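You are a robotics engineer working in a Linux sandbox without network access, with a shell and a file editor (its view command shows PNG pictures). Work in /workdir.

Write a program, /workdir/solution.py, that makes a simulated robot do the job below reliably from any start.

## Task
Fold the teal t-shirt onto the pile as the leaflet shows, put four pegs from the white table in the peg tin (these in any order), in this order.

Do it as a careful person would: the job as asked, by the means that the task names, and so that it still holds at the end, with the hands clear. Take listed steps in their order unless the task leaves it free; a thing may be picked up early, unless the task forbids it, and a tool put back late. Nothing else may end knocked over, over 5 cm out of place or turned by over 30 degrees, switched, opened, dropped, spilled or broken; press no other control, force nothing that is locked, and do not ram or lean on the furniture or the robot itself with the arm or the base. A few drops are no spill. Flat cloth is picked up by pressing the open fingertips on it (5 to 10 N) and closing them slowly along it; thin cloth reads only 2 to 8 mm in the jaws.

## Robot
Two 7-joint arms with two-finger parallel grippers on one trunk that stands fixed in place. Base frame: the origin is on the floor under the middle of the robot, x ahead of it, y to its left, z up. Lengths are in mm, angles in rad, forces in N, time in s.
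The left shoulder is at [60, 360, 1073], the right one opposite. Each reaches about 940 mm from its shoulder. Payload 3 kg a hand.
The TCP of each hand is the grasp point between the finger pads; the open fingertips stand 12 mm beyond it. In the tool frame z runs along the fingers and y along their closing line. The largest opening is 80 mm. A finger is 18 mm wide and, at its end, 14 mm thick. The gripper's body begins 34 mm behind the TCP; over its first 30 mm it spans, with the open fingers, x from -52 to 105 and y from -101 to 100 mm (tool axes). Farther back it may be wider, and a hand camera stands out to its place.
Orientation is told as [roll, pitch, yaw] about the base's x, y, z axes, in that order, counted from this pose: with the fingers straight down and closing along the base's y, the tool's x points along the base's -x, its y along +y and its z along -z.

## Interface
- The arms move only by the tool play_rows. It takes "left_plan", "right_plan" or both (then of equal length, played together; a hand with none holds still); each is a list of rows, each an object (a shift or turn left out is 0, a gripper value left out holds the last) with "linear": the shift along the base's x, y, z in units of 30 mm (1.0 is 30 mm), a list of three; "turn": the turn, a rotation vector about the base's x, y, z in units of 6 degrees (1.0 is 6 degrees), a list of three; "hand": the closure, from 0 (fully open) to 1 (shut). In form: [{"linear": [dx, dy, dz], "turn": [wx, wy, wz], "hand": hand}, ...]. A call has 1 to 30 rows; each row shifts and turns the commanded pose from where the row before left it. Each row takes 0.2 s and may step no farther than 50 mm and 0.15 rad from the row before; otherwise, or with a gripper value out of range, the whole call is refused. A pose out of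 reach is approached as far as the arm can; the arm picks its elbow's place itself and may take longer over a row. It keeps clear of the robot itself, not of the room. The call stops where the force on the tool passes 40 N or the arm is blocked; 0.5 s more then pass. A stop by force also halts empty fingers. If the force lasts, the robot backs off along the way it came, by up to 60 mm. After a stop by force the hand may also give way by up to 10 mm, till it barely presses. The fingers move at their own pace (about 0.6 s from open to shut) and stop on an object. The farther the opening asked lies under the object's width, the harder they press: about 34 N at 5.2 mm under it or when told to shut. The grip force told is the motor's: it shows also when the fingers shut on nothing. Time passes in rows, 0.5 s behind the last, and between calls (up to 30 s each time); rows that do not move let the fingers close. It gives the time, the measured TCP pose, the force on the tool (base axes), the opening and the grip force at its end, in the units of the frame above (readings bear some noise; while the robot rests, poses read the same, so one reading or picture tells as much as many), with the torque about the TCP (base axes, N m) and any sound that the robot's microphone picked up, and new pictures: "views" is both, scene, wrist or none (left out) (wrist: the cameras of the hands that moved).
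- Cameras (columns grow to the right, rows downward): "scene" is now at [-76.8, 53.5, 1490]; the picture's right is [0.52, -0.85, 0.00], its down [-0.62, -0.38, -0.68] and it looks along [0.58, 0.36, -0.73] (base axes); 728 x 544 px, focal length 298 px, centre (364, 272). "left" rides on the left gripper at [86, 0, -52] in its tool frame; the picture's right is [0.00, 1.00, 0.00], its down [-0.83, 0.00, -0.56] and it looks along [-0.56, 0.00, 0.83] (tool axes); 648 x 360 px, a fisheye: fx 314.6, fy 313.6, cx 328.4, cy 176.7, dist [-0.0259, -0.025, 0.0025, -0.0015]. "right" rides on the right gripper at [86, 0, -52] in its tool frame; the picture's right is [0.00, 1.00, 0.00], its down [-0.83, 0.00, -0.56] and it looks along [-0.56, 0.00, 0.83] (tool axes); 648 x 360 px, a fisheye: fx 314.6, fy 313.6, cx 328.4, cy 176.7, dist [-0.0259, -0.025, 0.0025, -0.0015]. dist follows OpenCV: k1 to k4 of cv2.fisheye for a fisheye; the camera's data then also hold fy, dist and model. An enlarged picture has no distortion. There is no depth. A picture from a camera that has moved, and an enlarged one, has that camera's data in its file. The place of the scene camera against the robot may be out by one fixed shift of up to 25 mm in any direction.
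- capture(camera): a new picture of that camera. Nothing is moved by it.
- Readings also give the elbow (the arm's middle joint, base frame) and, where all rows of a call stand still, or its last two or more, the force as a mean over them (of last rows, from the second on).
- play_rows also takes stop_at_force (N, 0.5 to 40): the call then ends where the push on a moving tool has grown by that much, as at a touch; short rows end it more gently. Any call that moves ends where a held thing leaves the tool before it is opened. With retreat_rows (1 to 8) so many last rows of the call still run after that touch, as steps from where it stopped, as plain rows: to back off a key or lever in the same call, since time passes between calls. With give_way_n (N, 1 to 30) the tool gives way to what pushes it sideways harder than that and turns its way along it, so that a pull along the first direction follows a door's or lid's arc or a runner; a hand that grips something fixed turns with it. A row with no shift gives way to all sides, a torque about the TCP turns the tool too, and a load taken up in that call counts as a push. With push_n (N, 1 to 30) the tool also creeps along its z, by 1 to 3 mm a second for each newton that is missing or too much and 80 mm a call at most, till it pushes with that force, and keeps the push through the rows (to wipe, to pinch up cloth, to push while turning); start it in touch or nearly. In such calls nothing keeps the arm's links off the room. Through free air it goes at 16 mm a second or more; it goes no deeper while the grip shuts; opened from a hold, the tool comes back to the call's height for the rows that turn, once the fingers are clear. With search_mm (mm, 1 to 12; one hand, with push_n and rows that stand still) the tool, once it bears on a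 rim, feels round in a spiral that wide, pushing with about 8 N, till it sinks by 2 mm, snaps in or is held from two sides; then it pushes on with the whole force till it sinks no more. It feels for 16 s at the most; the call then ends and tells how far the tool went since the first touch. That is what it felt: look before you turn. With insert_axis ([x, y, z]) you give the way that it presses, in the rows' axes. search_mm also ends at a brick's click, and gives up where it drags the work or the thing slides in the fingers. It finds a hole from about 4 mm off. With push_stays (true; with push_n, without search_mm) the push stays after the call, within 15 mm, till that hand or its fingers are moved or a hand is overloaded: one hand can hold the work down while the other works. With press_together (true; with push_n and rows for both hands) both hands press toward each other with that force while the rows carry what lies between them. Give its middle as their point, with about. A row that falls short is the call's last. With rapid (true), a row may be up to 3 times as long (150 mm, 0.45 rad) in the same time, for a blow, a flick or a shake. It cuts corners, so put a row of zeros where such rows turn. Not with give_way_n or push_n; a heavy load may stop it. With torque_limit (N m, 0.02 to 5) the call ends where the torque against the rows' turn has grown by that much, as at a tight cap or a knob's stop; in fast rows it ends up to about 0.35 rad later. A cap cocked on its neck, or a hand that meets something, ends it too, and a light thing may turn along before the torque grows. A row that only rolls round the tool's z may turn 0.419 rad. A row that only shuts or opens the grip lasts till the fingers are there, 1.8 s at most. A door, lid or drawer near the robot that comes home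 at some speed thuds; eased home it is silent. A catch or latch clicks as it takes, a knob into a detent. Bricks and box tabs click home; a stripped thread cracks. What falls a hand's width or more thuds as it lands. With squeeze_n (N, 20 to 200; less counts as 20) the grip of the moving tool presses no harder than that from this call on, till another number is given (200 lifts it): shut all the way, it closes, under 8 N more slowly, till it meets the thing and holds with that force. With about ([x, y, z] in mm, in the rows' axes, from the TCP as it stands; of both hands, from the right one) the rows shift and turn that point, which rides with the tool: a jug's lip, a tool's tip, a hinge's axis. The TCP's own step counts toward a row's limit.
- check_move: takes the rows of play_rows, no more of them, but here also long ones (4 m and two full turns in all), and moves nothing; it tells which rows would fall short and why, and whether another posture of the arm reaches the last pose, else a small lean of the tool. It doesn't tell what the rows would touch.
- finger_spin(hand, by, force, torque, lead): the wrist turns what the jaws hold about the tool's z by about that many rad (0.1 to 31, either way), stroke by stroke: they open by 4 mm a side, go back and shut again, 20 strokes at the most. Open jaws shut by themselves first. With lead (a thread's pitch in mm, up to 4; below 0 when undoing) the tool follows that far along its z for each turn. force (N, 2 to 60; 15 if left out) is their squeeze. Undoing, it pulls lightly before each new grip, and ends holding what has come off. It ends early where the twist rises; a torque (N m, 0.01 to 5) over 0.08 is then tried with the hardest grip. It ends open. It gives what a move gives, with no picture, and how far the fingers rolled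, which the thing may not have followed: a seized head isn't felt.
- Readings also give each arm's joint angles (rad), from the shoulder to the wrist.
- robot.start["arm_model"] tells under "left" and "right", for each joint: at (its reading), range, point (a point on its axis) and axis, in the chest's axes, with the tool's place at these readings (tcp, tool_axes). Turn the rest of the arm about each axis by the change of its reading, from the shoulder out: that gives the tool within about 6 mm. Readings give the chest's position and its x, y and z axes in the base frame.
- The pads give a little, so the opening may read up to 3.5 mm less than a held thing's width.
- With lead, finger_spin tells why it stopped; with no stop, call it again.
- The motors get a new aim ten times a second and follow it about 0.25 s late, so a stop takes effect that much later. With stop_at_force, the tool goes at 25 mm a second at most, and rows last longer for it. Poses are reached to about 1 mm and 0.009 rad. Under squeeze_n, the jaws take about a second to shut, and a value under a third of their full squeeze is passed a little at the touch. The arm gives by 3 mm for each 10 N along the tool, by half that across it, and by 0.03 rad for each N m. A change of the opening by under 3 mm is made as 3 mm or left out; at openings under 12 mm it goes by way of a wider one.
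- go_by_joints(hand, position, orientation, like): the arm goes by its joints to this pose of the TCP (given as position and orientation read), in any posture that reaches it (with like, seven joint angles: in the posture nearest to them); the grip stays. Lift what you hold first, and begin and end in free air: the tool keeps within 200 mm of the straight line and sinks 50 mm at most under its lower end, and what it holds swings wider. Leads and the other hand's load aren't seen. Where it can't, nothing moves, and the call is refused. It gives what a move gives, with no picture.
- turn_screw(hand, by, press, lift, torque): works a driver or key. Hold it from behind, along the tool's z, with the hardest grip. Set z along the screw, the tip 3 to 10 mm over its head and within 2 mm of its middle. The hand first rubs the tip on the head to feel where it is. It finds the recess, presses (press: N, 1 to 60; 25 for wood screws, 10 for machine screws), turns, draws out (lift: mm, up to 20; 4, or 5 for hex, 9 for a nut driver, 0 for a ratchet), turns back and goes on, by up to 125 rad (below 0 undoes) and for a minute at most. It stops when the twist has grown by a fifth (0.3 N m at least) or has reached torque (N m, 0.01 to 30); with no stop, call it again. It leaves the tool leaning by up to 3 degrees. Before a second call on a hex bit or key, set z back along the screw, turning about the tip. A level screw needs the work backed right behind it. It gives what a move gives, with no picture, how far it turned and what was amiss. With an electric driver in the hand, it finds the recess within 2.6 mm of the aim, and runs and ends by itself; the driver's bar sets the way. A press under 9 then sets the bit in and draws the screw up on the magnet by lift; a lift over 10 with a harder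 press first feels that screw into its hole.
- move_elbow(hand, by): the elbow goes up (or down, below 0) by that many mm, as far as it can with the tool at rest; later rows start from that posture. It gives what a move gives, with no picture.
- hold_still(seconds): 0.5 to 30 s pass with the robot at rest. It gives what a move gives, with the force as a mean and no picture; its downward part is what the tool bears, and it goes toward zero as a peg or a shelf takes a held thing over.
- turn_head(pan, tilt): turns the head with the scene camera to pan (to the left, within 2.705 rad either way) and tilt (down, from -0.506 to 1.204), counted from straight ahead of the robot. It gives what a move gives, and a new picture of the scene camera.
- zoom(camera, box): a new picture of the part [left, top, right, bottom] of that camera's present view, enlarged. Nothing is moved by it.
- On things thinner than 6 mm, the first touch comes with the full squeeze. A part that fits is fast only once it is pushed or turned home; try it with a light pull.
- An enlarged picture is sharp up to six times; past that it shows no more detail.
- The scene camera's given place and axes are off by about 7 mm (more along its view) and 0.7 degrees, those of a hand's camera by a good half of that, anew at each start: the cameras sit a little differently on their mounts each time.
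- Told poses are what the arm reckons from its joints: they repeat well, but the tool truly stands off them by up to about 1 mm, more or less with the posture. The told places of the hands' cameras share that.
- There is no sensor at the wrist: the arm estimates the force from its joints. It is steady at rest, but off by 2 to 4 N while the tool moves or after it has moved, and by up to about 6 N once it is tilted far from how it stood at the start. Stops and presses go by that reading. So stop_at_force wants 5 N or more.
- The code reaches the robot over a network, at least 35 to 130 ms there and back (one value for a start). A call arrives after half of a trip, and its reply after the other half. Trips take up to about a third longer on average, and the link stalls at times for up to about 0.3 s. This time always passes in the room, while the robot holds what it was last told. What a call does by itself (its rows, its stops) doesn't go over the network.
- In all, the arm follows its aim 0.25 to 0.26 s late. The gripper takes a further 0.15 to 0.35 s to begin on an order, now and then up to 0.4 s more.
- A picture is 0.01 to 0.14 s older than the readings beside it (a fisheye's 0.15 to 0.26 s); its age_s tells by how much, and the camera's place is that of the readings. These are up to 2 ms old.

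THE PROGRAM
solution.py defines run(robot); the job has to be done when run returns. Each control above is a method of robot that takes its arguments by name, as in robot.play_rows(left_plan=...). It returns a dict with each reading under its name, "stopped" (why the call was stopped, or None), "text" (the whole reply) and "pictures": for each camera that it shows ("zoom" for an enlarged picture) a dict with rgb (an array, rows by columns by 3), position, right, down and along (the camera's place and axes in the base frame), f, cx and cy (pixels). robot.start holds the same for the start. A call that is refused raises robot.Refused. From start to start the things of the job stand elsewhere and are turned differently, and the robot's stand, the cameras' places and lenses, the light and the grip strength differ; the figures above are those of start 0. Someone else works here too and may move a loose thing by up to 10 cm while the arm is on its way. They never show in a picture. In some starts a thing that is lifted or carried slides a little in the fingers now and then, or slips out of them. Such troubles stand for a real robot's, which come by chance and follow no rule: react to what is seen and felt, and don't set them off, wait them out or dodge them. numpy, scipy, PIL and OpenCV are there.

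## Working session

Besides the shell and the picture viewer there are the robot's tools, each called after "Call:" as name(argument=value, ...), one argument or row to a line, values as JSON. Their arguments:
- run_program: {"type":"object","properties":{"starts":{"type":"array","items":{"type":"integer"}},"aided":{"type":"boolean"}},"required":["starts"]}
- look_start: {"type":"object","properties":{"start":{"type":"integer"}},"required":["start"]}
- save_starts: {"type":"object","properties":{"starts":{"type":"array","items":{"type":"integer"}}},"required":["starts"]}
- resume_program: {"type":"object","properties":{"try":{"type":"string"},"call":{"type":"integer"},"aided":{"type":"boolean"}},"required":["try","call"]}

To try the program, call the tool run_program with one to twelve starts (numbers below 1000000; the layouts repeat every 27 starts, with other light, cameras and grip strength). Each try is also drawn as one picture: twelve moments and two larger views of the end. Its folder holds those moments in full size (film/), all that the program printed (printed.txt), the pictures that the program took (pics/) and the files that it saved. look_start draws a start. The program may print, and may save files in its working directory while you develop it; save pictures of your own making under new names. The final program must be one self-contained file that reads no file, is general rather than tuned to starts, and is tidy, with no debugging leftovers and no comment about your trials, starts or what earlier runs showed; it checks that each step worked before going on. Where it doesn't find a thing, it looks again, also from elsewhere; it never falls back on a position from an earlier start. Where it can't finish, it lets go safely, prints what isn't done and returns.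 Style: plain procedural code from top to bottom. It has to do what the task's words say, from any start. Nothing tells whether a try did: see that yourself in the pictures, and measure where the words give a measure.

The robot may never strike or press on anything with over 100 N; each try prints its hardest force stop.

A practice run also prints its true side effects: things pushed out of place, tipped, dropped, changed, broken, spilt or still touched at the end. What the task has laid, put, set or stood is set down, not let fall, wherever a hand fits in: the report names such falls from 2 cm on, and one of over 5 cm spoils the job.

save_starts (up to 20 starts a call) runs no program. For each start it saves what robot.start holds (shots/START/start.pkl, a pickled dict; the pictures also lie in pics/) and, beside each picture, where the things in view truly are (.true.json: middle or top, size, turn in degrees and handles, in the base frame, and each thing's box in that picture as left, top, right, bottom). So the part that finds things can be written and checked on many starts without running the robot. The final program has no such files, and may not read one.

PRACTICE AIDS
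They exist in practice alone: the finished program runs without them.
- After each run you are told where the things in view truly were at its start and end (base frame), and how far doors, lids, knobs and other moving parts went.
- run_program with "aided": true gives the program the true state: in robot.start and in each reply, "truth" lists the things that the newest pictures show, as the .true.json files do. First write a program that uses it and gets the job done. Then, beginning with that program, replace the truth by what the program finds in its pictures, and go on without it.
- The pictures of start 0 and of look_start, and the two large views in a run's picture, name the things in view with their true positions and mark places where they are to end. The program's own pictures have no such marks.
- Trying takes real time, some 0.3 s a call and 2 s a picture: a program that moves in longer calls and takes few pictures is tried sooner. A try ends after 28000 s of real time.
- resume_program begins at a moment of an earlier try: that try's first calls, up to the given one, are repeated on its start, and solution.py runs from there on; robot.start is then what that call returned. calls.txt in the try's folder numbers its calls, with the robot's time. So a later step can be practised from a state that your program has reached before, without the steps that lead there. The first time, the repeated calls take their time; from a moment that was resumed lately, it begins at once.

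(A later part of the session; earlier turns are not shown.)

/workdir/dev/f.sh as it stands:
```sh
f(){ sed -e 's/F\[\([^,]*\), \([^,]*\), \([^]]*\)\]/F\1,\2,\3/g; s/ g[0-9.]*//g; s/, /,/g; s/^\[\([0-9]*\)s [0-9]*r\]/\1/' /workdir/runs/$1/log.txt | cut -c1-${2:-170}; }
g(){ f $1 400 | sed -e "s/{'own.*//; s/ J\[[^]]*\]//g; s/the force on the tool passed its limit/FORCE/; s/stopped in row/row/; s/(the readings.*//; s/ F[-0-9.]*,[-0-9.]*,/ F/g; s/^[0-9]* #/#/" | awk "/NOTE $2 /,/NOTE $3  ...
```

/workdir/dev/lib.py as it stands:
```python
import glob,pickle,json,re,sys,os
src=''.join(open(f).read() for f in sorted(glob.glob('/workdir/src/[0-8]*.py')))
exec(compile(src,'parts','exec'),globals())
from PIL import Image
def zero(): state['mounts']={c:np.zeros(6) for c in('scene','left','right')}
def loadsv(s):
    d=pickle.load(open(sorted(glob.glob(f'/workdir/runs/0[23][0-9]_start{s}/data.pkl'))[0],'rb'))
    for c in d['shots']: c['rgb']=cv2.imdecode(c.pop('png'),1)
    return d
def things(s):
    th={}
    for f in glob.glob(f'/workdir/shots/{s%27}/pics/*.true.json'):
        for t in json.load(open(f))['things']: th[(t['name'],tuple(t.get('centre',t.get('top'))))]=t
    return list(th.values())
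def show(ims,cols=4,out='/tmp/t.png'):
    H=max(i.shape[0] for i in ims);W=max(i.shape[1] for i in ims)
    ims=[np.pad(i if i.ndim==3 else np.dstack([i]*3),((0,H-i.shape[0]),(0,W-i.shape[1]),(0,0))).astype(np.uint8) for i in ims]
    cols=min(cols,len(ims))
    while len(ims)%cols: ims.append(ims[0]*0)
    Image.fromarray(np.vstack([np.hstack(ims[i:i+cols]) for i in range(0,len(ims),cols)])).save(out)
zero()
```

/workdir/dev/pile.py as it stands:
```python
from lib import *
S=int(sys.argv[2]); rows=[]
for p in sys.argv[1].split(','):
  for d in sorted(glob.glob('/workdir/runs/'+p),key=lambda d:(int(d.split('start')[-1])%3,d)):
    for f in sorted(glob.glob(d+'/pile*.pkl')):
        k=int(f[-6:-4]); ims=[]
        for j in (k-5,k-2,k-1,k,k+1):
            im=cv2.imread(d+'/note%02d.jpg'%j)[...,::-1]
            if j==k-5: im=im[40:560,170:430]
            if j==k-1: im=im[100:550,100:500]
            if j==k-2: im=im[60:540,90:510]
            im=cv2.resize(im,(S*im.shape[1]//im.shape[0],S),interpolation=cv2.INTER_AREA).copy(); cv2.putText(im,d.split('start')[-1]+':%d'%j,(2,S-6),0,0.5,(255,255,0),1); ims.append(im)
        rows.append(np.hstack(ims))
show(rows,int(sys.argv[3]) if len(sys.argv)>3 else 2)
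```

Call:
run_program(
  starts=[2,4,5,6,7,8,9,12,13,15,19,25],
  aided=true,
)

```text
start 2: the program ran to its end; ended at 611 s after 357 calls; force stops 2, the hardest at 40 N; side effects: none; picture: runs/045_start2/film.png
truly, at the start (base frame, mm): teal t-shirt middle [666.0, -84.0, 763.0], its own corners (two of the hem, then the upper outer ends) [[637.0, -75.0, 751.0], [620.0, -88.0, 741.0], [681.0, -152.0, 741.0], [612.0, 5.0, 741.0]], the middle of its top edge [727.0, -72.0, 742.0], 23% lying open; peg middle [529.0, -646.0, 748.0], turned 30.0 degrees; peg tin inside top [806.0, 178.0, 744.0], turned -22.0 degrees; peg middle [752.0, -691.0, 748.0], turned 36.0 degrees; peg middle [540.0, 223.0, 748.0], turned -169.0 degrees; peg middle [609.0, 521.0, 748.0], turned -126.0 degrees; peg tin middle [806.0, 178.0, 762.0], turned -22.0 degrees; folded yellow t-shirt middle [782.0, -418.0, 771.0], turned -122.0 degrees; folded red t-shirt middle [775.0, -420.0, 750.0], turned -125.0 degrees
truly, at the end (base frame, mm): teal t-shirt middle [772.0, -415.0, 795.0], its own corners (two of the hem, then the upper outer ends) [[876.0, -439.0, 796.0], [834.0, -481.0, 791.0], [814.0, -388.0, 799.0], [815.0, -433.0, 787.0]], the middle of its top edge [869.0, -456.0, 793.0], 26% lying open; peg middle [499.0, 450.0, 748.0], turned -169.0 degrees; peg tin inside top [817.0, 205.0, 744.0], turned -22.0 degrees; peg middle [752.0, -691.0, 748.0], turned 36.0 degrees; peg middle [529.0, -646.0, 748.0], turned 30.0 degrees; peg middle [609.0, 521.0, 748.0], turned -126.0 degrees

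start 4: the program ran to its end; ended at 430 s after 251 calls; force stops 0; side effects: none; picture: runs/045_start4/film.png
truly, at the start (base frame, mm): teal t-shirt middle [570.0, -30.0, 763.0], its own corners (two of the hem, then the upper outer ends) [[540.0, -24.0, 751.0], [525.0, -39.0, 741.0], [594.0, -95.0, 741.0], [504.0, 52.0, 741.0]], the middle of its top edge [629.0, -10.0, 742.0], 22% lying open; peg middle [548.0, 400.0, 748.0], turned -118.0 degrees; peg tin inside top [717.0, 497.0, 744.0], turned 167.0 degrees; peg middle [441.0, -687.0, 748.0], turned -12.0 degrees; peg middle [453.0, -266.0, 748.0], turned -146.0 degrees; peg middle [504.0, 290.0, 748.0], turned 93.0 degrees; folded yellow t-shirt middle [620.0, -441.0, 771.0], turned -90.0 degrees; folded red t-shirt middle [619.0, -451.0, 750.0], turned -93.0 degrees; peg tin middle [717.0, 497.0, 762.0], turned 167.0 degrees
truly, at the end (base frame, mm): teal t-shirt middle [596.0, -445.0, 794.0], its own corners (two of the hem, then the upper outer ends) [[678.0, -424.0, 790.0], [685.0, -488.0, 797.0], [614.0, -382.0, 800.0], [628.0, -499.0, 791.0]], the middle of its top edge [698.0, -455.0, 791.0], 25% lying open; peg middle [486.0, 459.0, 748.0], turned -165.0 degrees; peg tin inside top [717.0, 497.0, 744.0], turned 167.0 degrees; peg middle [462.0, 343.0, 748.0], turned -2.0 degrees; peg middle [548.0, 400.0, 748.0], turned -118.0 degrees; peg middle [441.0, -687.0, 748.0], turned -12.0 degrees; folded yellow t-shirt middle [612.0, -440.0, 771.0], turned -89.0 degrees; folded red t-shirt middle [621.0, -446.0, 750.0], turned -90.0 degrees

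start 5: the program ran to its end; ended at 743 s after 435 calls; force stops 0; side effects: none; picture: runs/045_start5/film.png
truly, at the start (base frame, mm): teal t-shirt middle [587.0, 81.0, 764.0], its own corners (two of the hem, then the upper outer ends) [[557.0, 79.0, 751.0], [547.0, 61.0, 741.0], [629.0, 25.0, 741.0], [506.0, 142.0, 757.0]], the middle of its top edge [641.0, 117.0, 746.0], 22% lying open; peg middle [693.0, 130.0, 748.0], turned -152.0 degrees; peg tin inside top [870.0, 494.0, 744.0], turned 17.0 degrees; peg middle [555.0, -198.0, 748.0], turned -35.0 degrees; peg middle [495.0, 120.0, 748.0], turned 58.0 degrees; peg middle [449.0, -481.0, 748.0], turned 51.0 degrees; folded yellow t-shirt middle [677.0, -390.0, 771.0], turned -112.0 degrees; folded red t-shirt middle [671.0, -393.0, 750.0], turned -114.0 degrees
truly, at the end (base frame, mm): teal t-shirt middle [661.0, -382.0, 803.0], its own corners (two of the hem, then the upper outer ends) [[751.0, -418.0, 790.0], [666.0, -403.0, 789.0], [692.0, -350.0, 801.0], [664.0, -435.0, 782.0]], the middle of its top edge [756.0, -436.0, 784.0], 23% lying open; peg middle [497.0, 450.0, 748.0], turned 11.0 degrees; peg tin inside top [870.0, 494.0, 744.0], turned 17.0 degrees; peg middle [518.0, 371.0, 748.0], turned -179.0 degrees; peg middle [584.0, 532.0, 748.0], turned 19.0 degrees; peg middle [466.0, 532.0, 748.0], turned -157.0 degrees
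The shirt is not folded onto the pile: it does not lie true on the pile.

start 6: the program ran to its end; ended at 708 s after 417 calls; force stops 0; side effects: none; picture: runs/045_start6/film.png
truly, at the start (base frame, mm): teal t-shirt middle [730.0, -107.0, 763.0], its own corners (two of the hem, then the upper outer ends) [[702.0, -118.0, 751.0], [697.0, -139.0, 741.0], [785.0, -150.0, 741.0], [632.0, -73.0, 741.0]], the middle of its top edge [770.0, -59.0, 742.0], 22% lying open; peg middle [556.0, 301.0, 748.0], turned -26.0 degrees; peg tin inside top [774.0, 179.0, 744.0], turned -20.0 degrees; peg middle [752.0, -311.0, 748.0], turned -145.0 degrees; peg middle [732.0, 445.0, 748.0], turned 172.0 degrees; peg middle [578.0, -267.0, 748.0], turned 132.0 degrees; peg tin middle [774.0, 179.0, 762.0], turned -20.0 degrees
truly, at the end (base frame, mm): teal t-shirt middle [613.0, -97.0, 747.0], its own corners (two of the hem, then the upper outer ends) [[846.0, -48.0, 742.0], [781.0, -173.0, 751.0], [466.0, -134.0, 768.0], [582.0, -59.0, 741.0]], the middle of its top edge [445.0, -56.0, 712.0], 71% lying open; peg middle [552.0, 450.0, 748.0], turned -170.0 degrees; peg tin inside top [780.0, 193.0, 744.0], turned -14.0 degrees; peg middle [606.0, 380.0, 748.0], turned -177.0 degrees; peg middle [732.0, 445.0, 748.0], turned 172.0 degrees; peg middle [556.0, 301.0, 748.0], turned -26.0 degrees
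The shirt is not folded onto the pile: it would not lie flat for folding.

start 7: the program ran to its end; ended at 507 s after 302 calls; force stops 0; side effects: none; picture: runs/045_start7/film.png
truly, at the start (base frame, mm): teal t-shirt middle [654.0, 48.0, 763.0], its own corners (two of the hem, then the upper outer ends) [[625.0, 46.0, 751.0], [614.0, 27.0, 741.0], [695.0, -8.0, 741.0], [570.0, 109.0, 741.0]], the middle of its top edge [706.0, 84.0, 742.0], 22% lying open; peg middle [539.0, 265.0, 748.0], turned 53.0 degrees; peg tin inside top [826.0, 376.0, 744.0], turned 29.0 degrees; peg middle [510.0, -486.0, 748.0], turned -9.0 degrees; peg middle [642.0, 470.0, 748.0], turned -162.0 degrees; peg middle [450.0, -228.0, 748.0], turned 154.0 degrees; folded yellow t-shirt middle [665.0, -319.0, 771.0], turned -76.0 degrees; folded red t-shirt middle [667.0, -321.0, 750.0], turned -78.0 degrees; leaflet middle [963.0, -13.0, 873.0], turned -82.0 degrees
truly, at the end (base frame, mm): teal t-shirt middle [647.0, -332.0, 794.0], its own corners (two of the hem, then the upper outer ends) [[742.0, -282.0, 792.0], [746.0, -314.0, 791.0], [633.0, -266.0, 796.0], [690.0, -382.0, 792.0]], the middle of its top edge [749.0, -310.0, 794.0], 25% lying open; peg middle [503.0, 451.0, 748.0], turned 11.0 degrees; peg tin inside top [826.0, 376.0, 744.0], turned 29.0 degrees; peg middle [511.0, 370.0, 748.0], turned -179.0 degrees; peg middle [488.0, 538.0, 748.0], turned -157.0 degrees; peg middle [642.0, 470.0, 748.0], turned -162.0 degrees

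start 8: the program ran to its end; ended at 1379 s after 766 calls; force stops 0; side effects: none; picture: runs/045_start8/film.png
truly, at the start (base frame, mm): teal t-shirt middle [664.0, -200.0, 763.0], its own corners (two of the hem, then the upper outer ends) [[634.0, -201.0, 751.0], [623.0, -220.0, 741.0], [704.0, -257.0, 741.0], [581.0, -137.0, 741.0]], the middle of its top edge [717.0, -166.0, 742.0], 22% lying open; peg middle [699.0, 354.0, 748.0], turned 60.0 degrees; peg tin inside top [794.0, 183.0, 744.0], turned -6.0 degrees; peg middle [765.0, -46.0, 748.0], turned 65.0 degrees; peg middle [536.0, -392.0, 748.0], turned -94.0 degrees; peg middle [503.0, -676.0, 748.0], turned -70.0 degrees; peg tin middle [794.0, 183.0, 762.0], turned -6.0 degrees
truly, at the end (base frame, mm): teal t-shirt middle [634.0, -85.0, 755.0], its own corners (two of the hem, then the upper outer ends) [[497.0, -211.0, 742.0], [621.0, -219.0, 759.0], [541.0, 33.0, 752.0], [678.0, 93.0, 742.0]], the middle of its top edge [664.0, 60.0, 748.0], 40% lying open; peg middle [507.0, 452.0, 748.0], turned -169.0 degrees; peg tin inside top [810.0, 191.0, 744.0], turned -5.0 degrees; peg middle [518.0, 373.0, 748.0], turned -179.0 degrees; peg middle [628.0, 441.0, 748.0], turned -173.0 degrees; peg middle [699.0, 354.0, 748.0], turned 60.0 degrees
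The shirt is not folded onto the pile: it would not lie flat for folding.

start 9: the program ran to its end; ended at 800 s after 450 calls; force stops 0; side effects: none; picture: runs/045_start9/film.png
truly, at the start (base frame, mm): teal t-shirt middle [611.0, -169.0, 763.0], its own corners (two of the hem, then the upper outer ends) [[581.0, -172.0, 751.0], [571.0, -192.0, 741.0], [654.0, -223.0, 741.0], [523.0, -112.0, 741.0]], the middle of its top edge [661.0, -131.0, 742.0], 22% lying open; peg middle [547.0, 198.0, 748.0], turned 180.0 degrees; peg tin inside top [517.0, 355.0, 744.0], turned -172.0 degrees; peg middle [595.0, -326.0, 748.0], turned 176.0 degrees; peg middle [485.0, -524.0, 748.0], turned 94.0 degrees; peg middle [526.0, -2.0, 748.0], turned -145.0 degrees; folded yellow t-shirt middle [731.0, -520.0, 771.0], turned -115.0 degrees; folded red t-shirt middle [725.0, -522.0, 750.0], turned -118.0 degrees; peg tin middle [517.0, 355.0, 762.0], turned -172.0 degrees
truly, at the end (base frame, mm): teal t-shirt middle [632.0, 25.0, 744.0], its own corners (two of the hem, then the upper outer ends) [[838.0, -141.0, 748.0], [538.0, -235.0, 752.0], [370.0, 68.0, 742.0], [805.0, 206.0, 768.0]], the middle of its top edge [591.0, 208.0, 742.0], 93% lying open; peg middle [688.0, 463.0, 748.0], turned -172.0 degrees; peg tin inside top [517.0, 355.0, 744.0], turned -172.0 degrees; peg middle [706.0, 383.0, 748.0], turned 2.0 degrees; peg middle [813.0, 448.0, 748.0], turned 7.0 degrees; peg middle [453.0, 483.0, 748.0], turned 18.0 degrees; peg tin middle [517.0, 355.0, 762.0], turned -172.0 degrees
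The shirt is not folded onto the pile: it would not lie flat for folding.

start 12: the program ran to its end; ended at 572 s after 346 calls; force stops 0; side effects: none; picture: runs/045_start12/film.png
truly, at the start (base frame, mm): teal t-shirt middle [779.0, -60.0, 763.0], its own corners (two of the hem, then the upper outer ends) [[750.0, -67.0, 751.0], [742.0, -87.0, 741.0], [828.0, -110.0, 741.0], [687.0, -12.0, 741.0]], the middle of its top edge [826.0, -18.0, 742.0], 22% lying open; peg middle [799.0, -536.0, 748.0], turned 90.0 degrees; peg tin inside top [690.0, 569.0, 744.0], turned -17.0 degrees; peg middle [659.0, -585.0, 748.0], turned 27.0 degrees; peg middle [596.0, 175.0, 748.0], turned -109.0 degrees; peg middle [599.0, -34.0, 748.0], turned 85.0 degrees; folded yellow t-shirt middle [767.0, -345.0, 771.0], turned -117.0 degrees; folded red t-shirt middle [761.0, -347.0, 750.0], turned -119.0 degrees
truly, at the end (base frame, mm): teal t-shirt middle [696.0, 121.0, 768.0], its own corners (two of the hem, then the upper outer ends) [[648.0, 25.0, 742.0], [700.0, 215.0, 742.0], [708.0, 147.0, 775.0], [734.0, 223.0, 762.0]], the middle of its top edge [756.0, 129.0, 786.0], 20% lying open; peg middle [602.0, 451.0, 748.0], turned 9.0 degrees; peg tin inside top [690.0, 569.0, 744.0], turned -17.0 degrees; peg middle [602.0, 368.0, 748.0], turned 179.0 degrees; peg middle [799.0, -536.0, 748.0], turned 90.0 degrees; peg middle [659.0, -585.0, 748.0], turned 27.0 degrees
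The shirt is not folded onto the pile: it would not lie flat for folding.

start 13: the program ran to its end; ended at 798 s after 453 calls; force stops 0; side effects: none; picture: runs/045_start13/film.png
truly, at the start (base frame, mm): teal t-shirt middle [646.0, -5.0, 763.0], its own corners (two of the hem, then the upper outer ends) [[617.0, -12.0, 751.0], [610.0, -33.0, 741.0], [696.0, -52.0, 741.0], [551.0, 39.0, 741.0]], the middle of its top edge [690.0, 40.0, 742.0], 22% lying open; peg middle [473.0, 431.0, 748.0], turned 121.0 degrees; peg middle [568.0, -638.0, 748.0], turned 177.0 degrees; peg middle [515.0, -191.0, 748.0], turned -159.0 degrees; peg middle [685.0, 508.0, 748.0], turned -30.0 degrees; leaflet middle [903.0, -48.0, 873.0], turned -87.0 degrees; folded yellow t-shirt middle [619.0, -372.0, 771.0], turned -82.0 degrees; folded red t-shirt middle [621.0, -375.0, 750.0], turned -85.0 degrees
truly, at the end (base frame, mm): teal t-shirt middle [600.0, -377.0, 795.0], its own corners (two of the hem, then the upper outer ends) [[697.0, -323.0, 794.0], [705.0, -389.0, 799.0], [606.0, -331.0, 795.0], [633.0, -402.0, 792.0]], the middle of its top edge [657.0, -383.0, 828.0], 26% lying open; peg middle [561.0, 482.0, 748.0], turned 13.0 degrees; peg tin inside top [922.0, 506.0, 744.0], turned -97.0 degrees; peg middle [568.0, -638.0, 748.0], turned 177.0 degrees; peg middle [473.0, 431.0, 748.0], turned 121.0 degrees; peg middle [685.0, 508.0, 748.0], turned -30.0 degrees

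start 15: the program ran to its end; ended at 1087 s after 613 calls; force stops 0; side effects: none; picture: runs/045_start15/film.png
truly, at the start (base frame, mm): teal t-shirt middle [586.0, 115.0, 763.0], its own corners (two of the hem, then the upper outer ends) [[556.0, 114.0, 751.0], [545.0, 95.0, 741.0], [626.0, 58.0, 741.0], [503.0, 178.0, 741.0]], the middle of its top edge [639.0, 149.0, 742.0], 22% lying open; peg middle [508.0, 299.0, 748.0], turned -60.0 degrees; peg tin inside top [543.0, 709.0, 744.0], turned -94.0 degrees; peg middle [714.0, -20.0, 748.0], turned 135.0 degrees; peg middle [622.0, 398.0, 748.0], turned 137.0 degrees; peg middle [499.0, -72.0, 748.0], turned 6.0 degrees; peg tin middle [543.0, 709.0, 762.0], turned -94.0 degrees; folded yellow t-shirt middle [579.0, -279.0, 771.0], turned -113.0 degrees; leaflet middle [987.0, 49.0, 873.0], turned -83.0 degrees; folded red t-shirt middle [573.0, -281.0, 750.0], turned -116.0 degrees
truly, at the end (base frame, mm): teal t-shirt middle [560.0, -274.0, 794.0], its own corners (two of the hem, then the upper outer ends) [[680.0, -278.0, 796.0], [657.0, -321.0, 797.0], [577.0, -229.0, 805.0], [560.0, -325.0, 794.0]], the middle of its top edge [652.0, -294.0, 787.0], 28% lying open; peg middle [496.0, 448.0, 748.0], turned -169.0 degrees; peg tin inside top [543.0, 709.0, 744.0], turned -94.0 degrees; peg middle [492.0, 539.0, 748.0], turned 23.0 degrees; peg middle [611.0, 433.0, 748.0], turned -172.0 degrees; peg middle [605.0, 523.0, 748.0], turned 17.0 degrees; peg tin middle [543.0, 709.0, 762.0], turned -94.0 degrees
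The shirt is not folded onto the pile: it does not lie true on the pile.

start 19: the program ran to its end; ended at 502 s after 282 calls; force stops 2, the hardest at 40 N; side effects: none; picture: runs/045_start19/film.png
truly, at the start (base frame, mm): teal t-shirt middle [617.0, 45.0, 763.0], its own corners (two of the hem, then the upper outer ends) [[590.0, 32.0, 751.0], [588.0, 10.0, 741.0], [676.0, 9.0, 741.0], [515.0, 69.0, 741.0]], the middle of its top edge [652.0, 97.0, 742.0], 23% lying open; peg middle [507.0, -423.0, 748.0], turned -50.0 degrees; peg tin inside top [864.0, 603.0, 744.0], turned -126.0 degrees; peg middle [575.0, -510.0, 748.0], turned -128.0 degrees; peg middle [642.0, 319.0, 748.0], turned -103.0 degrees; peg middle [526.0, 577.0, 748.0], turned -66.0 degrees; folded yellow t-shirt middle [750.0, -284.0, 771.0], turned -120.0 degrees; folded red t-shirt middle [743.0, -286.0, 750.0], turned -123.0 degrees
truly, at the end (base frame, mm): teal t-shirt middle [740.0, -285.0, 793.0], its own corners (two of the hem, then the upper outer ends) [[858.0, -306.0, 793.0], [825.0, -357.0, 797.0], [768.0, -239.0, 794.0], [736.0, -347.0, 792.0]], the middle of its top edge [825.0, -332.0, 790.0], 27% lying open; peg middle [500.0, 451.0, 748.0], turned 12.0 degrees; peg tin inside top [864.0, 603.0, 744.0], turned -126.0 degrees; peg middle [518.0, 369.0, 748.0], turned -180.0 degrees; peg middle [526.0, 577.0, 748.0], turned -66.0 degrees; peg middle [575.0, -510.0, 748.0], turned -128.0 degrees

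start 25: the program ran to its end; ended at 524 s after 298 calls; force stops 0; side effects: none; picture: runs/045_start25/film.png
truly, at the start (base frame, mm): teal t-shirt middle [541.0, -311.0, 763.0], its own corners (two of the hem, then the upper outer ends) [[512.0, -319.0, 751.0], [504.0, -339.0, 741.0], [590.0, -360.0, 741.0], [447.0, -266.0, 741.0]], the middle of its top edge [586.0, -268.0, 742.0], 22% lying open; peg middle [463.0, -436.0, 748.0], turned 134.0 degrees; peg tin inside top [923.0, 228.0, 744.0], turned 24.0 degrees; peg middle [381.0, -888.0, 748.0], turned -110.0 degrees; peg middle [677.0, 167.0, 748.0], turned -160.0 degrees; peg middle [723.0, -223.0, 748.0], turned 70.0 degrees; folded yellow t-shirt middle [542.0, -676.0, 771.0], turned -92.0 degrees; folded red t-shirt middle [541.0, -686.0, 750.0], turned -95.0 degrees
truly, at the end (base frame, mm): teal t-shirt middle [531.0, -675.0, 796.0], its own corners (two of the hem, then the upper outer ends) [[635.0, -662.0, 801.0], [635.0, -714.0, 794.0], [546.0, -658.0, 796.0], [551.0, -729.0, 791.0]], the middle of its top edge [627.0, -685.0, 792.0], 25% lying open; peg middle [745.0, -702.0, 748.0], turned 153.0 degrees; peg tin inside top [923.0, 228.0, 744.0], turned 24.0 degrees; peg middle [733.0, -391.0, 748.0], turned -1.0 degrees; peg middle [733.0, -321.0, 748.0], turned -176.0 degrees; peg middle [381.0, -888.0, 748.0], turned -110.0 degrees; folded yellow t-shirt middle [537.0, -673.0, 771.0], turned -93.0 degrees; folded red t-shirt middle [544.0, -682.0, 750.0], turned -94.0 degrees
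The shirt is not folded onto the pile: it does not lie true on the pile.
```

```bash
cd /workdir/dev; for s in 2 4 5 7 13 15 19 25; do echo == $s; grep -E "edges|MISFIT|'land'" ../runs/045_start$s/log.txt | sed -e 's/np.float64(\([-0-9]*\)[.0-9]*)/\1/g; s/^\[\([0-9]*\)s [0-9]*r\]/\1/' | cut -c1-150; done; python3 pile.py '045*' 230 2
```

```text
== 2
0 2 {'spreads': 9, 'allowed': (2.0, inf), 'land': 58, 'last': 56}
504 edges {'left': 2, 'right': 2} length 231.9
554 ONPILE edges [-4.8, -2.8, -11.0, -7.8] bulges [5.8, 0.8, 0.0, 0.8] askew 7.8 fill 95.0
554 MISFIT 92.9
== 4
0 4 {'spreads': 9, 'allowed': (2.0, inf), 'land': 49, 'last': 53}
342 edges {'left': 3, 'right': 0} length 240.1
389 ONPILE edges [-15.0, -6.0, -1.0, -5.0] bulges [2.0, 0.0, 0.0, 2.0] askew 1.1 fill 95.5
389 MISFIT 94.1
== 5
0 5 {'spreads': 9, 'allowed': (2.0, inf), 'land': 58, 'last': 56}
658 edges {'left': 4, 'right': -12} length 241.6
701 ONPILE edges [-17.8, 2.2, -8.0, -12.0] bulges [10.8, 4.8, 5.0, 1.0] askew 10.3 fill 90.0
701 MISFIT 151.8
== 7
0 7 {'spreads': 9, 'allowed': (2.0, inf), 'land': 49, 'last': 53}
410 edges {'left': 2, 'right': -12} length 231.8
465 ONPILE edges [-17.0, -13.8, 0.0, -1.0] bulges [0.0, 0.8, 0.0, 1.0] askew 0.7 fill 95.0
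465 MISFIT 100.0
== 13
0 13 {'spreads': 9, 'allowed': (2.0, inf), 'land': 49, 'last': 53}
333 edges {'left': 6, 'right': -7} length 213.9
378 MISFIT inf
714 edges {'left': 0, 'right': 4} length 230.0
759 ONPILE edges [-21.0, 3.0, -2.0, -2.8] bulges [1.0, 0.0, 1.0, 1.8] askew 0.1 fill 95.8
759 MISFIT 135.3
== 15
0 15 {'spreads': 9, 'allowed': (2.0, inf), 'land': 40, 'last': 50}
406 edges {'left': 3, 'right': -11} length 220.4
456 MISFIT inf
1026 edges {'left': 3, 'right': 3} length 231.7
1072 MISFIT inf
== 19
0 19 {'spreads': 9, 'allowed': (2.0, inf), 'land': 49, 'last': 53}
401 edges {'left': 4, 'right': -4} length 229.8
447 ONPILE edges [0.0, -2.0, -8.8, -3.0] bulges [1.0, 0.0, 0.8, 1.0] askew 1.5 fill 96.7
447 MISFIT 51.8
== 25
0 25 {'spreads': 9, 'allowed': (2.0, inf), 'land': 49, 'last': 53}
435 edges {'left': 3, 'right': -6} length 231.5
483 ONPILE edges [-9.0, -8.0, -15.0, -8.0] bulges [3.0, 1.0, 1.0, 1.0] askew 2.2 fill 97.4
483 MISFIT 141.2
```

View /tmp/t.png

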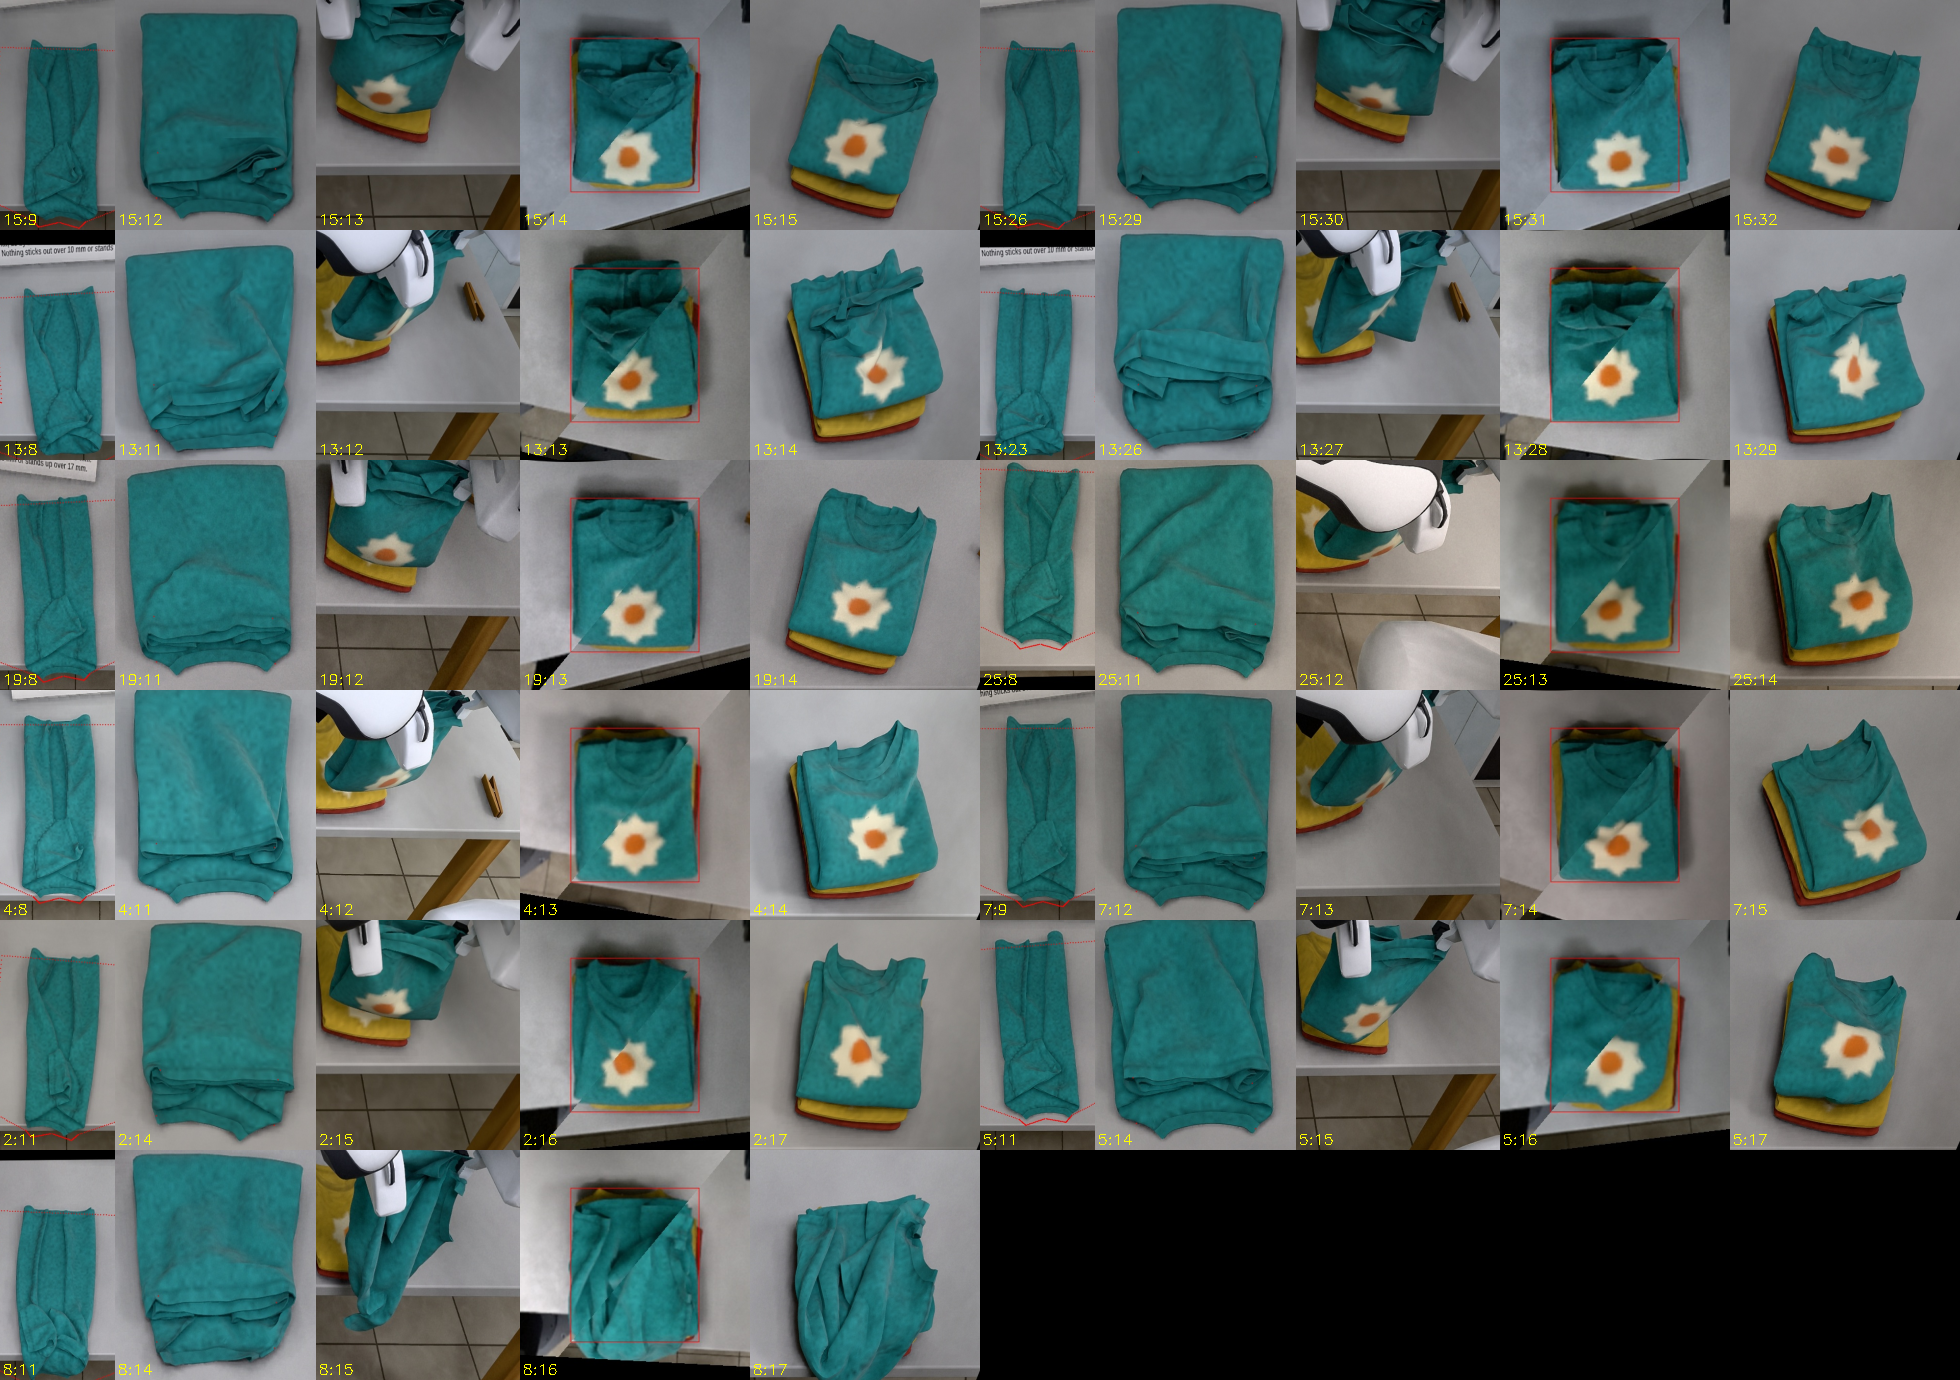

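```bash
cd /workdir/dev; python3 notes.py '045_start6,045_start12,045_start9' 200 '0,24' 10; grep -h AFTER ../runs/045_start{6,12,9,8}/log.txt | grep shirt_onto
```

```text
[708s 2555r] AFTER shirt_onto_pile hem [819.0, -100.0] edge [479.0, 0.0] home [698.7, -477.6] -3.0 pile [698.7, -477.6] -3.0
[572s 2056r] AFTER shirt_onto_pile hem [872.0, 0.0] edge [527.0, 0.0] home [767.3, -345.6] -27.0 pile [767.3, -345.6] -27.0
[800s 2876r] AFTER shirt_onto_pile hem [806.0, 0.0] edge [381.0, 0.0] home [728.8, -520.8] -24.0 pile [728.8, -520.8] -24.0
[1379s 4246r] AFTER shirt_onto_pile hem [776.0, -70.0] edge [431.0, 0.0] home [781.2, -538.3] -28.0 pile [780.4, -533.4] -28.0
```

View /tmp/t.png

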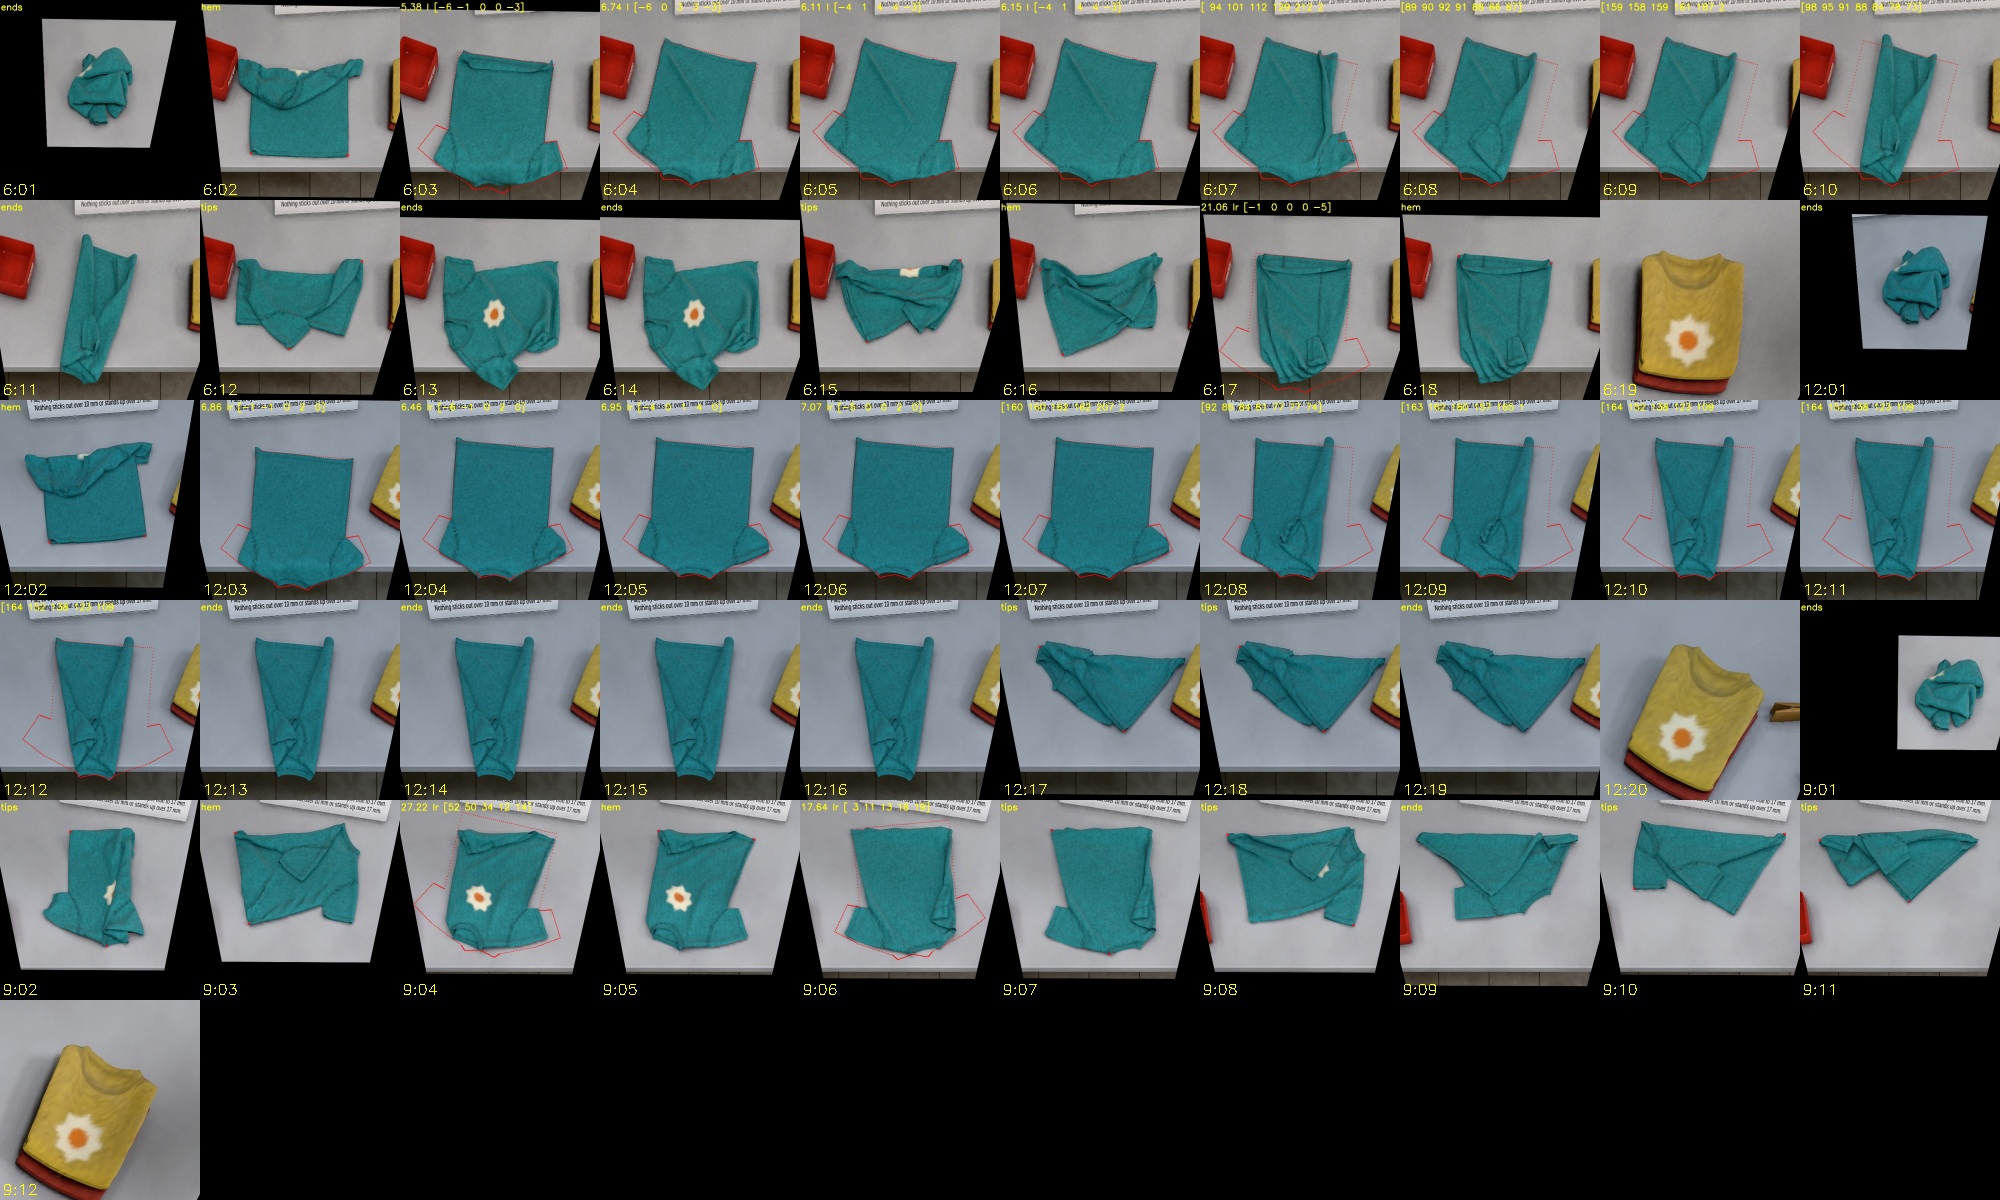

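```bash
cd /workdir/dev; . ./f.sh; g 045_start12 3 8 170 | head -50; echo; g 045_start12 13 15 150;  g 045_start12 17 19 150; echo; g 045_start6 8 10 150
```

```text
236 NOTE 3 [670.5,3.4,174.7] 6.9 lr [-1,-1,0,2,0] 
#155 l [840,106,761,-5,11,-4] F1.2 o60.5 r [819,-129,760,-5,3,1] F-0.5 o60.2 
#156 l [909,100,763,-5,37,-11] F8.7 o60.5 r [891,-136,764,-6,32,8] F5.0 o59.9  left hand out of reach,approarow 7 (row 7: the arm is stretched; short by 5.0 mm and 0.035 
#157 l [908,101,857,-5,37,-11] F1.9 o60.5 r [892,-136,857,-5,32,8] F0.2 o60.2 
248 NOTE 4 [705.3,-1.5,175.9] 6.5 lr [-6,-1,0,2,0] 
#161 l [609,115,780,-113,0,0] F-0.3 o50.4 r [634,-87,770,90,0,0] F-0.6 o50.2 
#162 l [608,116,758,-112,0,0] F1.6 o50.4 r [635,-86,755,90,0,0] F3.6 o50.2 
#163 l [676,277,757,-112,0,0] F0.6 o50.4 
#164 l [675,277,860,-112,0,0] F-0.7 o50.4 r [634,-87,858,90,0,0] F-0.7 o50.2 
#165 l [647,94,771,-90,0,0] F0.0 o50.4 r [592,-104,781,105,0,0] F0.1 o50.2 
#166 l [648,94,755,-90,0,0] F5.4 o50.4 r [593,-104,758,104,0,0] F0.4 o50.2 
#167 r [635,-272,758,104,0,0] F-0.8 o50.2 
#168 l [647,93,858,-90,0,0] F0.8 o50.4 r [635,-272,860,104,0,0] F0.2 o50.2 
271 NOTE 5 [706.8,-1.1,175.7] 7.0 lr [-4,0,1,4,0] 
#173 l [611,117,780,-113,0,0] F-0.4 o50.4 r [636,-85,770,90,0,0] F-1.5 o50.2 
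#174 l [610,116,758,-113,0,0] F0.9 o50.4 r [636,-86,755,90,0,0] F2.8 o50.2 
#175 l [676,277,758,-113,0,0] F1.1 o50.4 
#176 l [677,278,859,-113,0,0] F0.0 o50.4 r [635,-86,858,90,0,0] F-0.6 o50.2 
#177 l [649,93,770,-90,0,0] F0.0 o50.4 r [594,-104,780,104,0,0] F-0.3 o50.2 
#178 l [649,94,755,-90,0,0] F4.8 o50.4 r [594,-102,758,104,0,0] F-0.5 o50.2 
#179 r [637,-272,758,104,0,0] F-1.4 o50.2 
#180 l [649,94,858,-90,0,0] F-0.7 o50.4 r [637,-271,860,104,0,0] F1.3 o50.2 
292 NOTE 6 [705.7,-1.1,175.7] 7.1 lr [-5,0,0,2,0] 
#184 r [904,-161,881,13,23,5] F0.8 o28.2 
301 NOTE 7 [705.7,-1.1,175.7] [160,160,162,162,207,235,158] 
#189 r [594,-219,880,-4,0,0] F-0.6 o28.2 
#191 r [580,-216,785,-4,0,0] F0.6 o24.2 
#192 r [581,-217,755,-4,0,0] F7.9 o24.1 
#193 r [582,-217,756,-4,1,0] F8.7 o2.5 
#194 r [578,-216,762,-4,-1,0] F-1.4 o2.3 
311 flap 133.9 336.1
#195 r [604,48,779,-4,0,0] F-0.6 o2.3 
#196 r [604,49,780,-4,0,0] F-0.3 o26.4 
#197 r [604,48,880,-4,0,0] F-1.4 o26.4 
322 NOTE 8 [705.7,-1.1,175.7] [92,86,84,81,77,77,74] 

377 NOTE 13 0 ends 
#233 l [877,130,881,-16,16,-4] F1.6 o26.3 
387 NOTE 14 0 ends 
#241 l [877,125,881,-16,16,-4] F-0.1 o26.3 
398 NOTE 15 0 ends 
480 NOTE 17 0 tips 
#296 r [853,96,909,29,33,21] F1.3 o28.2  right hand out of reach,approrow 21 (row 21: the arm is stretched; short by 38.0 mm and 0.035 rad)
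493 NOTE 18 0 tips 
#304 r [854,95,908,28,33,21] F0.6 o28.2  right hand out of reach,approrow 21 (row 21: the arm is stretched; short by 38.0 mm and 0.035 rad)
505 NOTE 19 0 ends 

347 NOTE 8 [637.2,-80.4,165.7] [89,90,92,91,88,86,87] 
#208 l [876,8,880,-23,30,-13] F-0.7 o28.1 
357 NOTE 9 [637.2,-80.4,165.7] [159,158,159,161,187,208,143] 
#213 l [600,162,878,-14,0,0] F-0.4 o28.1 
#215 l [575,137,784,-14,0,0] F1.4 o23.9 
#216 l [576,137,756,-15,0,0] F6.6 o23.9 
#217 l [575,136,756,-14,0,-1] F8.0 o0.0 
#218 l [573,138,763,-14,0,0] F-0.9 o0.0 
#219 l [573,138,763,-14,0,0] F-0.9 o32.0 
#220 l [574,139,880,-14,0,0] F-0.4 o32.0 
#221 l [574,137,880,-14,0,0] F0.8 o28.1 
#223 l [580,138,783,-14,0,0] F1.8 o28.1 
#224 l [579,139,756,-14,0,0] F11.7 o27.8 
#225 l [579,138,756,-14,0,-1] F11.4 o3.1 
#226 l [577,141,761,-14,-1,1] F1.0 o3.1 
375 flap 109.9 337.9
#227 l [532,-73,780,-14,0,0] F0.0 o3.1 
#228 l [532,-73,780,-14,0,0] F0.5 o26.0 
#229 l [531,-72,880,-14,0,0] F-0.2 o26.0 
386 NOTE 10 [637.2,-80.4,165.7] [98,95,91,88,84,78,73] 
```

```bash
cd /workdir/dev; . ./f.sh; for s in 2 19; do echo == $s; f 045_start$s 260 | grep -E -B2 -A1 "passed its limit" | sed -e "s/{'own.*//; s/the force on the tool passed its limit.*/FORCE/" | cut -c1-200; done; python3 notes.py '045_start8,045_start2' 200 '0,30' 10
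```

```text
== 2
121 #94 r [488,-103,785,35,0,0] F-1.0,0.5,1.3 o2.8 J[-0.2,0.5,0.6,2.3,-0.7,0.5,0.4] 
125 #95 l [812,125,880,-17,0,0] F0.5,0.6,0.6 o28.5 
127 #97 l [762,104,795,-17,0,0] F0.5,-0.3,1.4 o24.6 stopped in row 3 (left hand): FORCE
129 #98 l [763,103,758,-17,0,0] F-2.6,0.2,11.9 o24.4 
--
134 #102 l [760,105,880,-17,-1,0] F0.7,-0.6,-0.3 o32.0 
136 #103 l [762,104,880,-18,0,0] F0.2,0.6,-0.3 o28.1 
137 #105 l [779,114,797,-18,0,0] F-1.7,-0.9,3.8 o27.8 stopped in row 3 (left hand): FORCE
139 #106 l [780,114,793,-17,0,1] F1.7,-0.2,-0.4 o28.1 stopped in row 4 (left hand): the force on the tool changed by as much as was asked; the commanded pose now li
== 19
323 #200 l [771,162,900,-87,1,-12] F-0.7,1.7,-2.0 o25.8 r [782,-78,900,92,-1,12] F0.3,-0.3,1.3 o25.8 
325 #201 l [773,113,850,-87,1,-12] F-0.5,0.4,-1.5 o25.8 r [781,-27,850,93,0,12] F-0.4,0.0,1.8 o25.8 
326 #202 l [774,111,787,-87,0,-12] F0.7,0.1,-1.3 o28.9 r [780,-27,787,93,0,12] F0.8,-0.4,1.6 o28.9 stopped in row 2 (right hand): FORCE
328 #203 l [774,112,758,-87,0,-12] F-1.2,-0.3,6.6 o28.9 r [780,-27,758,93,0,12] F-0.7,0.2,8.8 o28.9 
--
451 #263 r [374,-246,821,-13,18,-5] F1.9,0.3,2.7 o79.8 J[-1.5,-0.2,2.0,3.0,0.1,-0.2,0.7] 
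455 #264 r [375,-244,757,-13,18,-5] F2.3,-0.3,2.7 o79.8 J[-2.0,-0.5,2.5,2.9,-0.1,-0.4,1.0] 
460 #265 r [594,-225,757,-27,18,-9] F1.1,-0.6,1.6 o79.8 J[-2.4,-0.7,2.7,2.3,-0.2,0.0,1.1] stopped in row 25 (right hand): FORCE
462 #266 r [568,-210,900,-27,0,0] F-0.1,-0.2,0.7 o79.8 J[-2.4,-0.2,2.6,2.3,0.2,0.7,0.6] 
```

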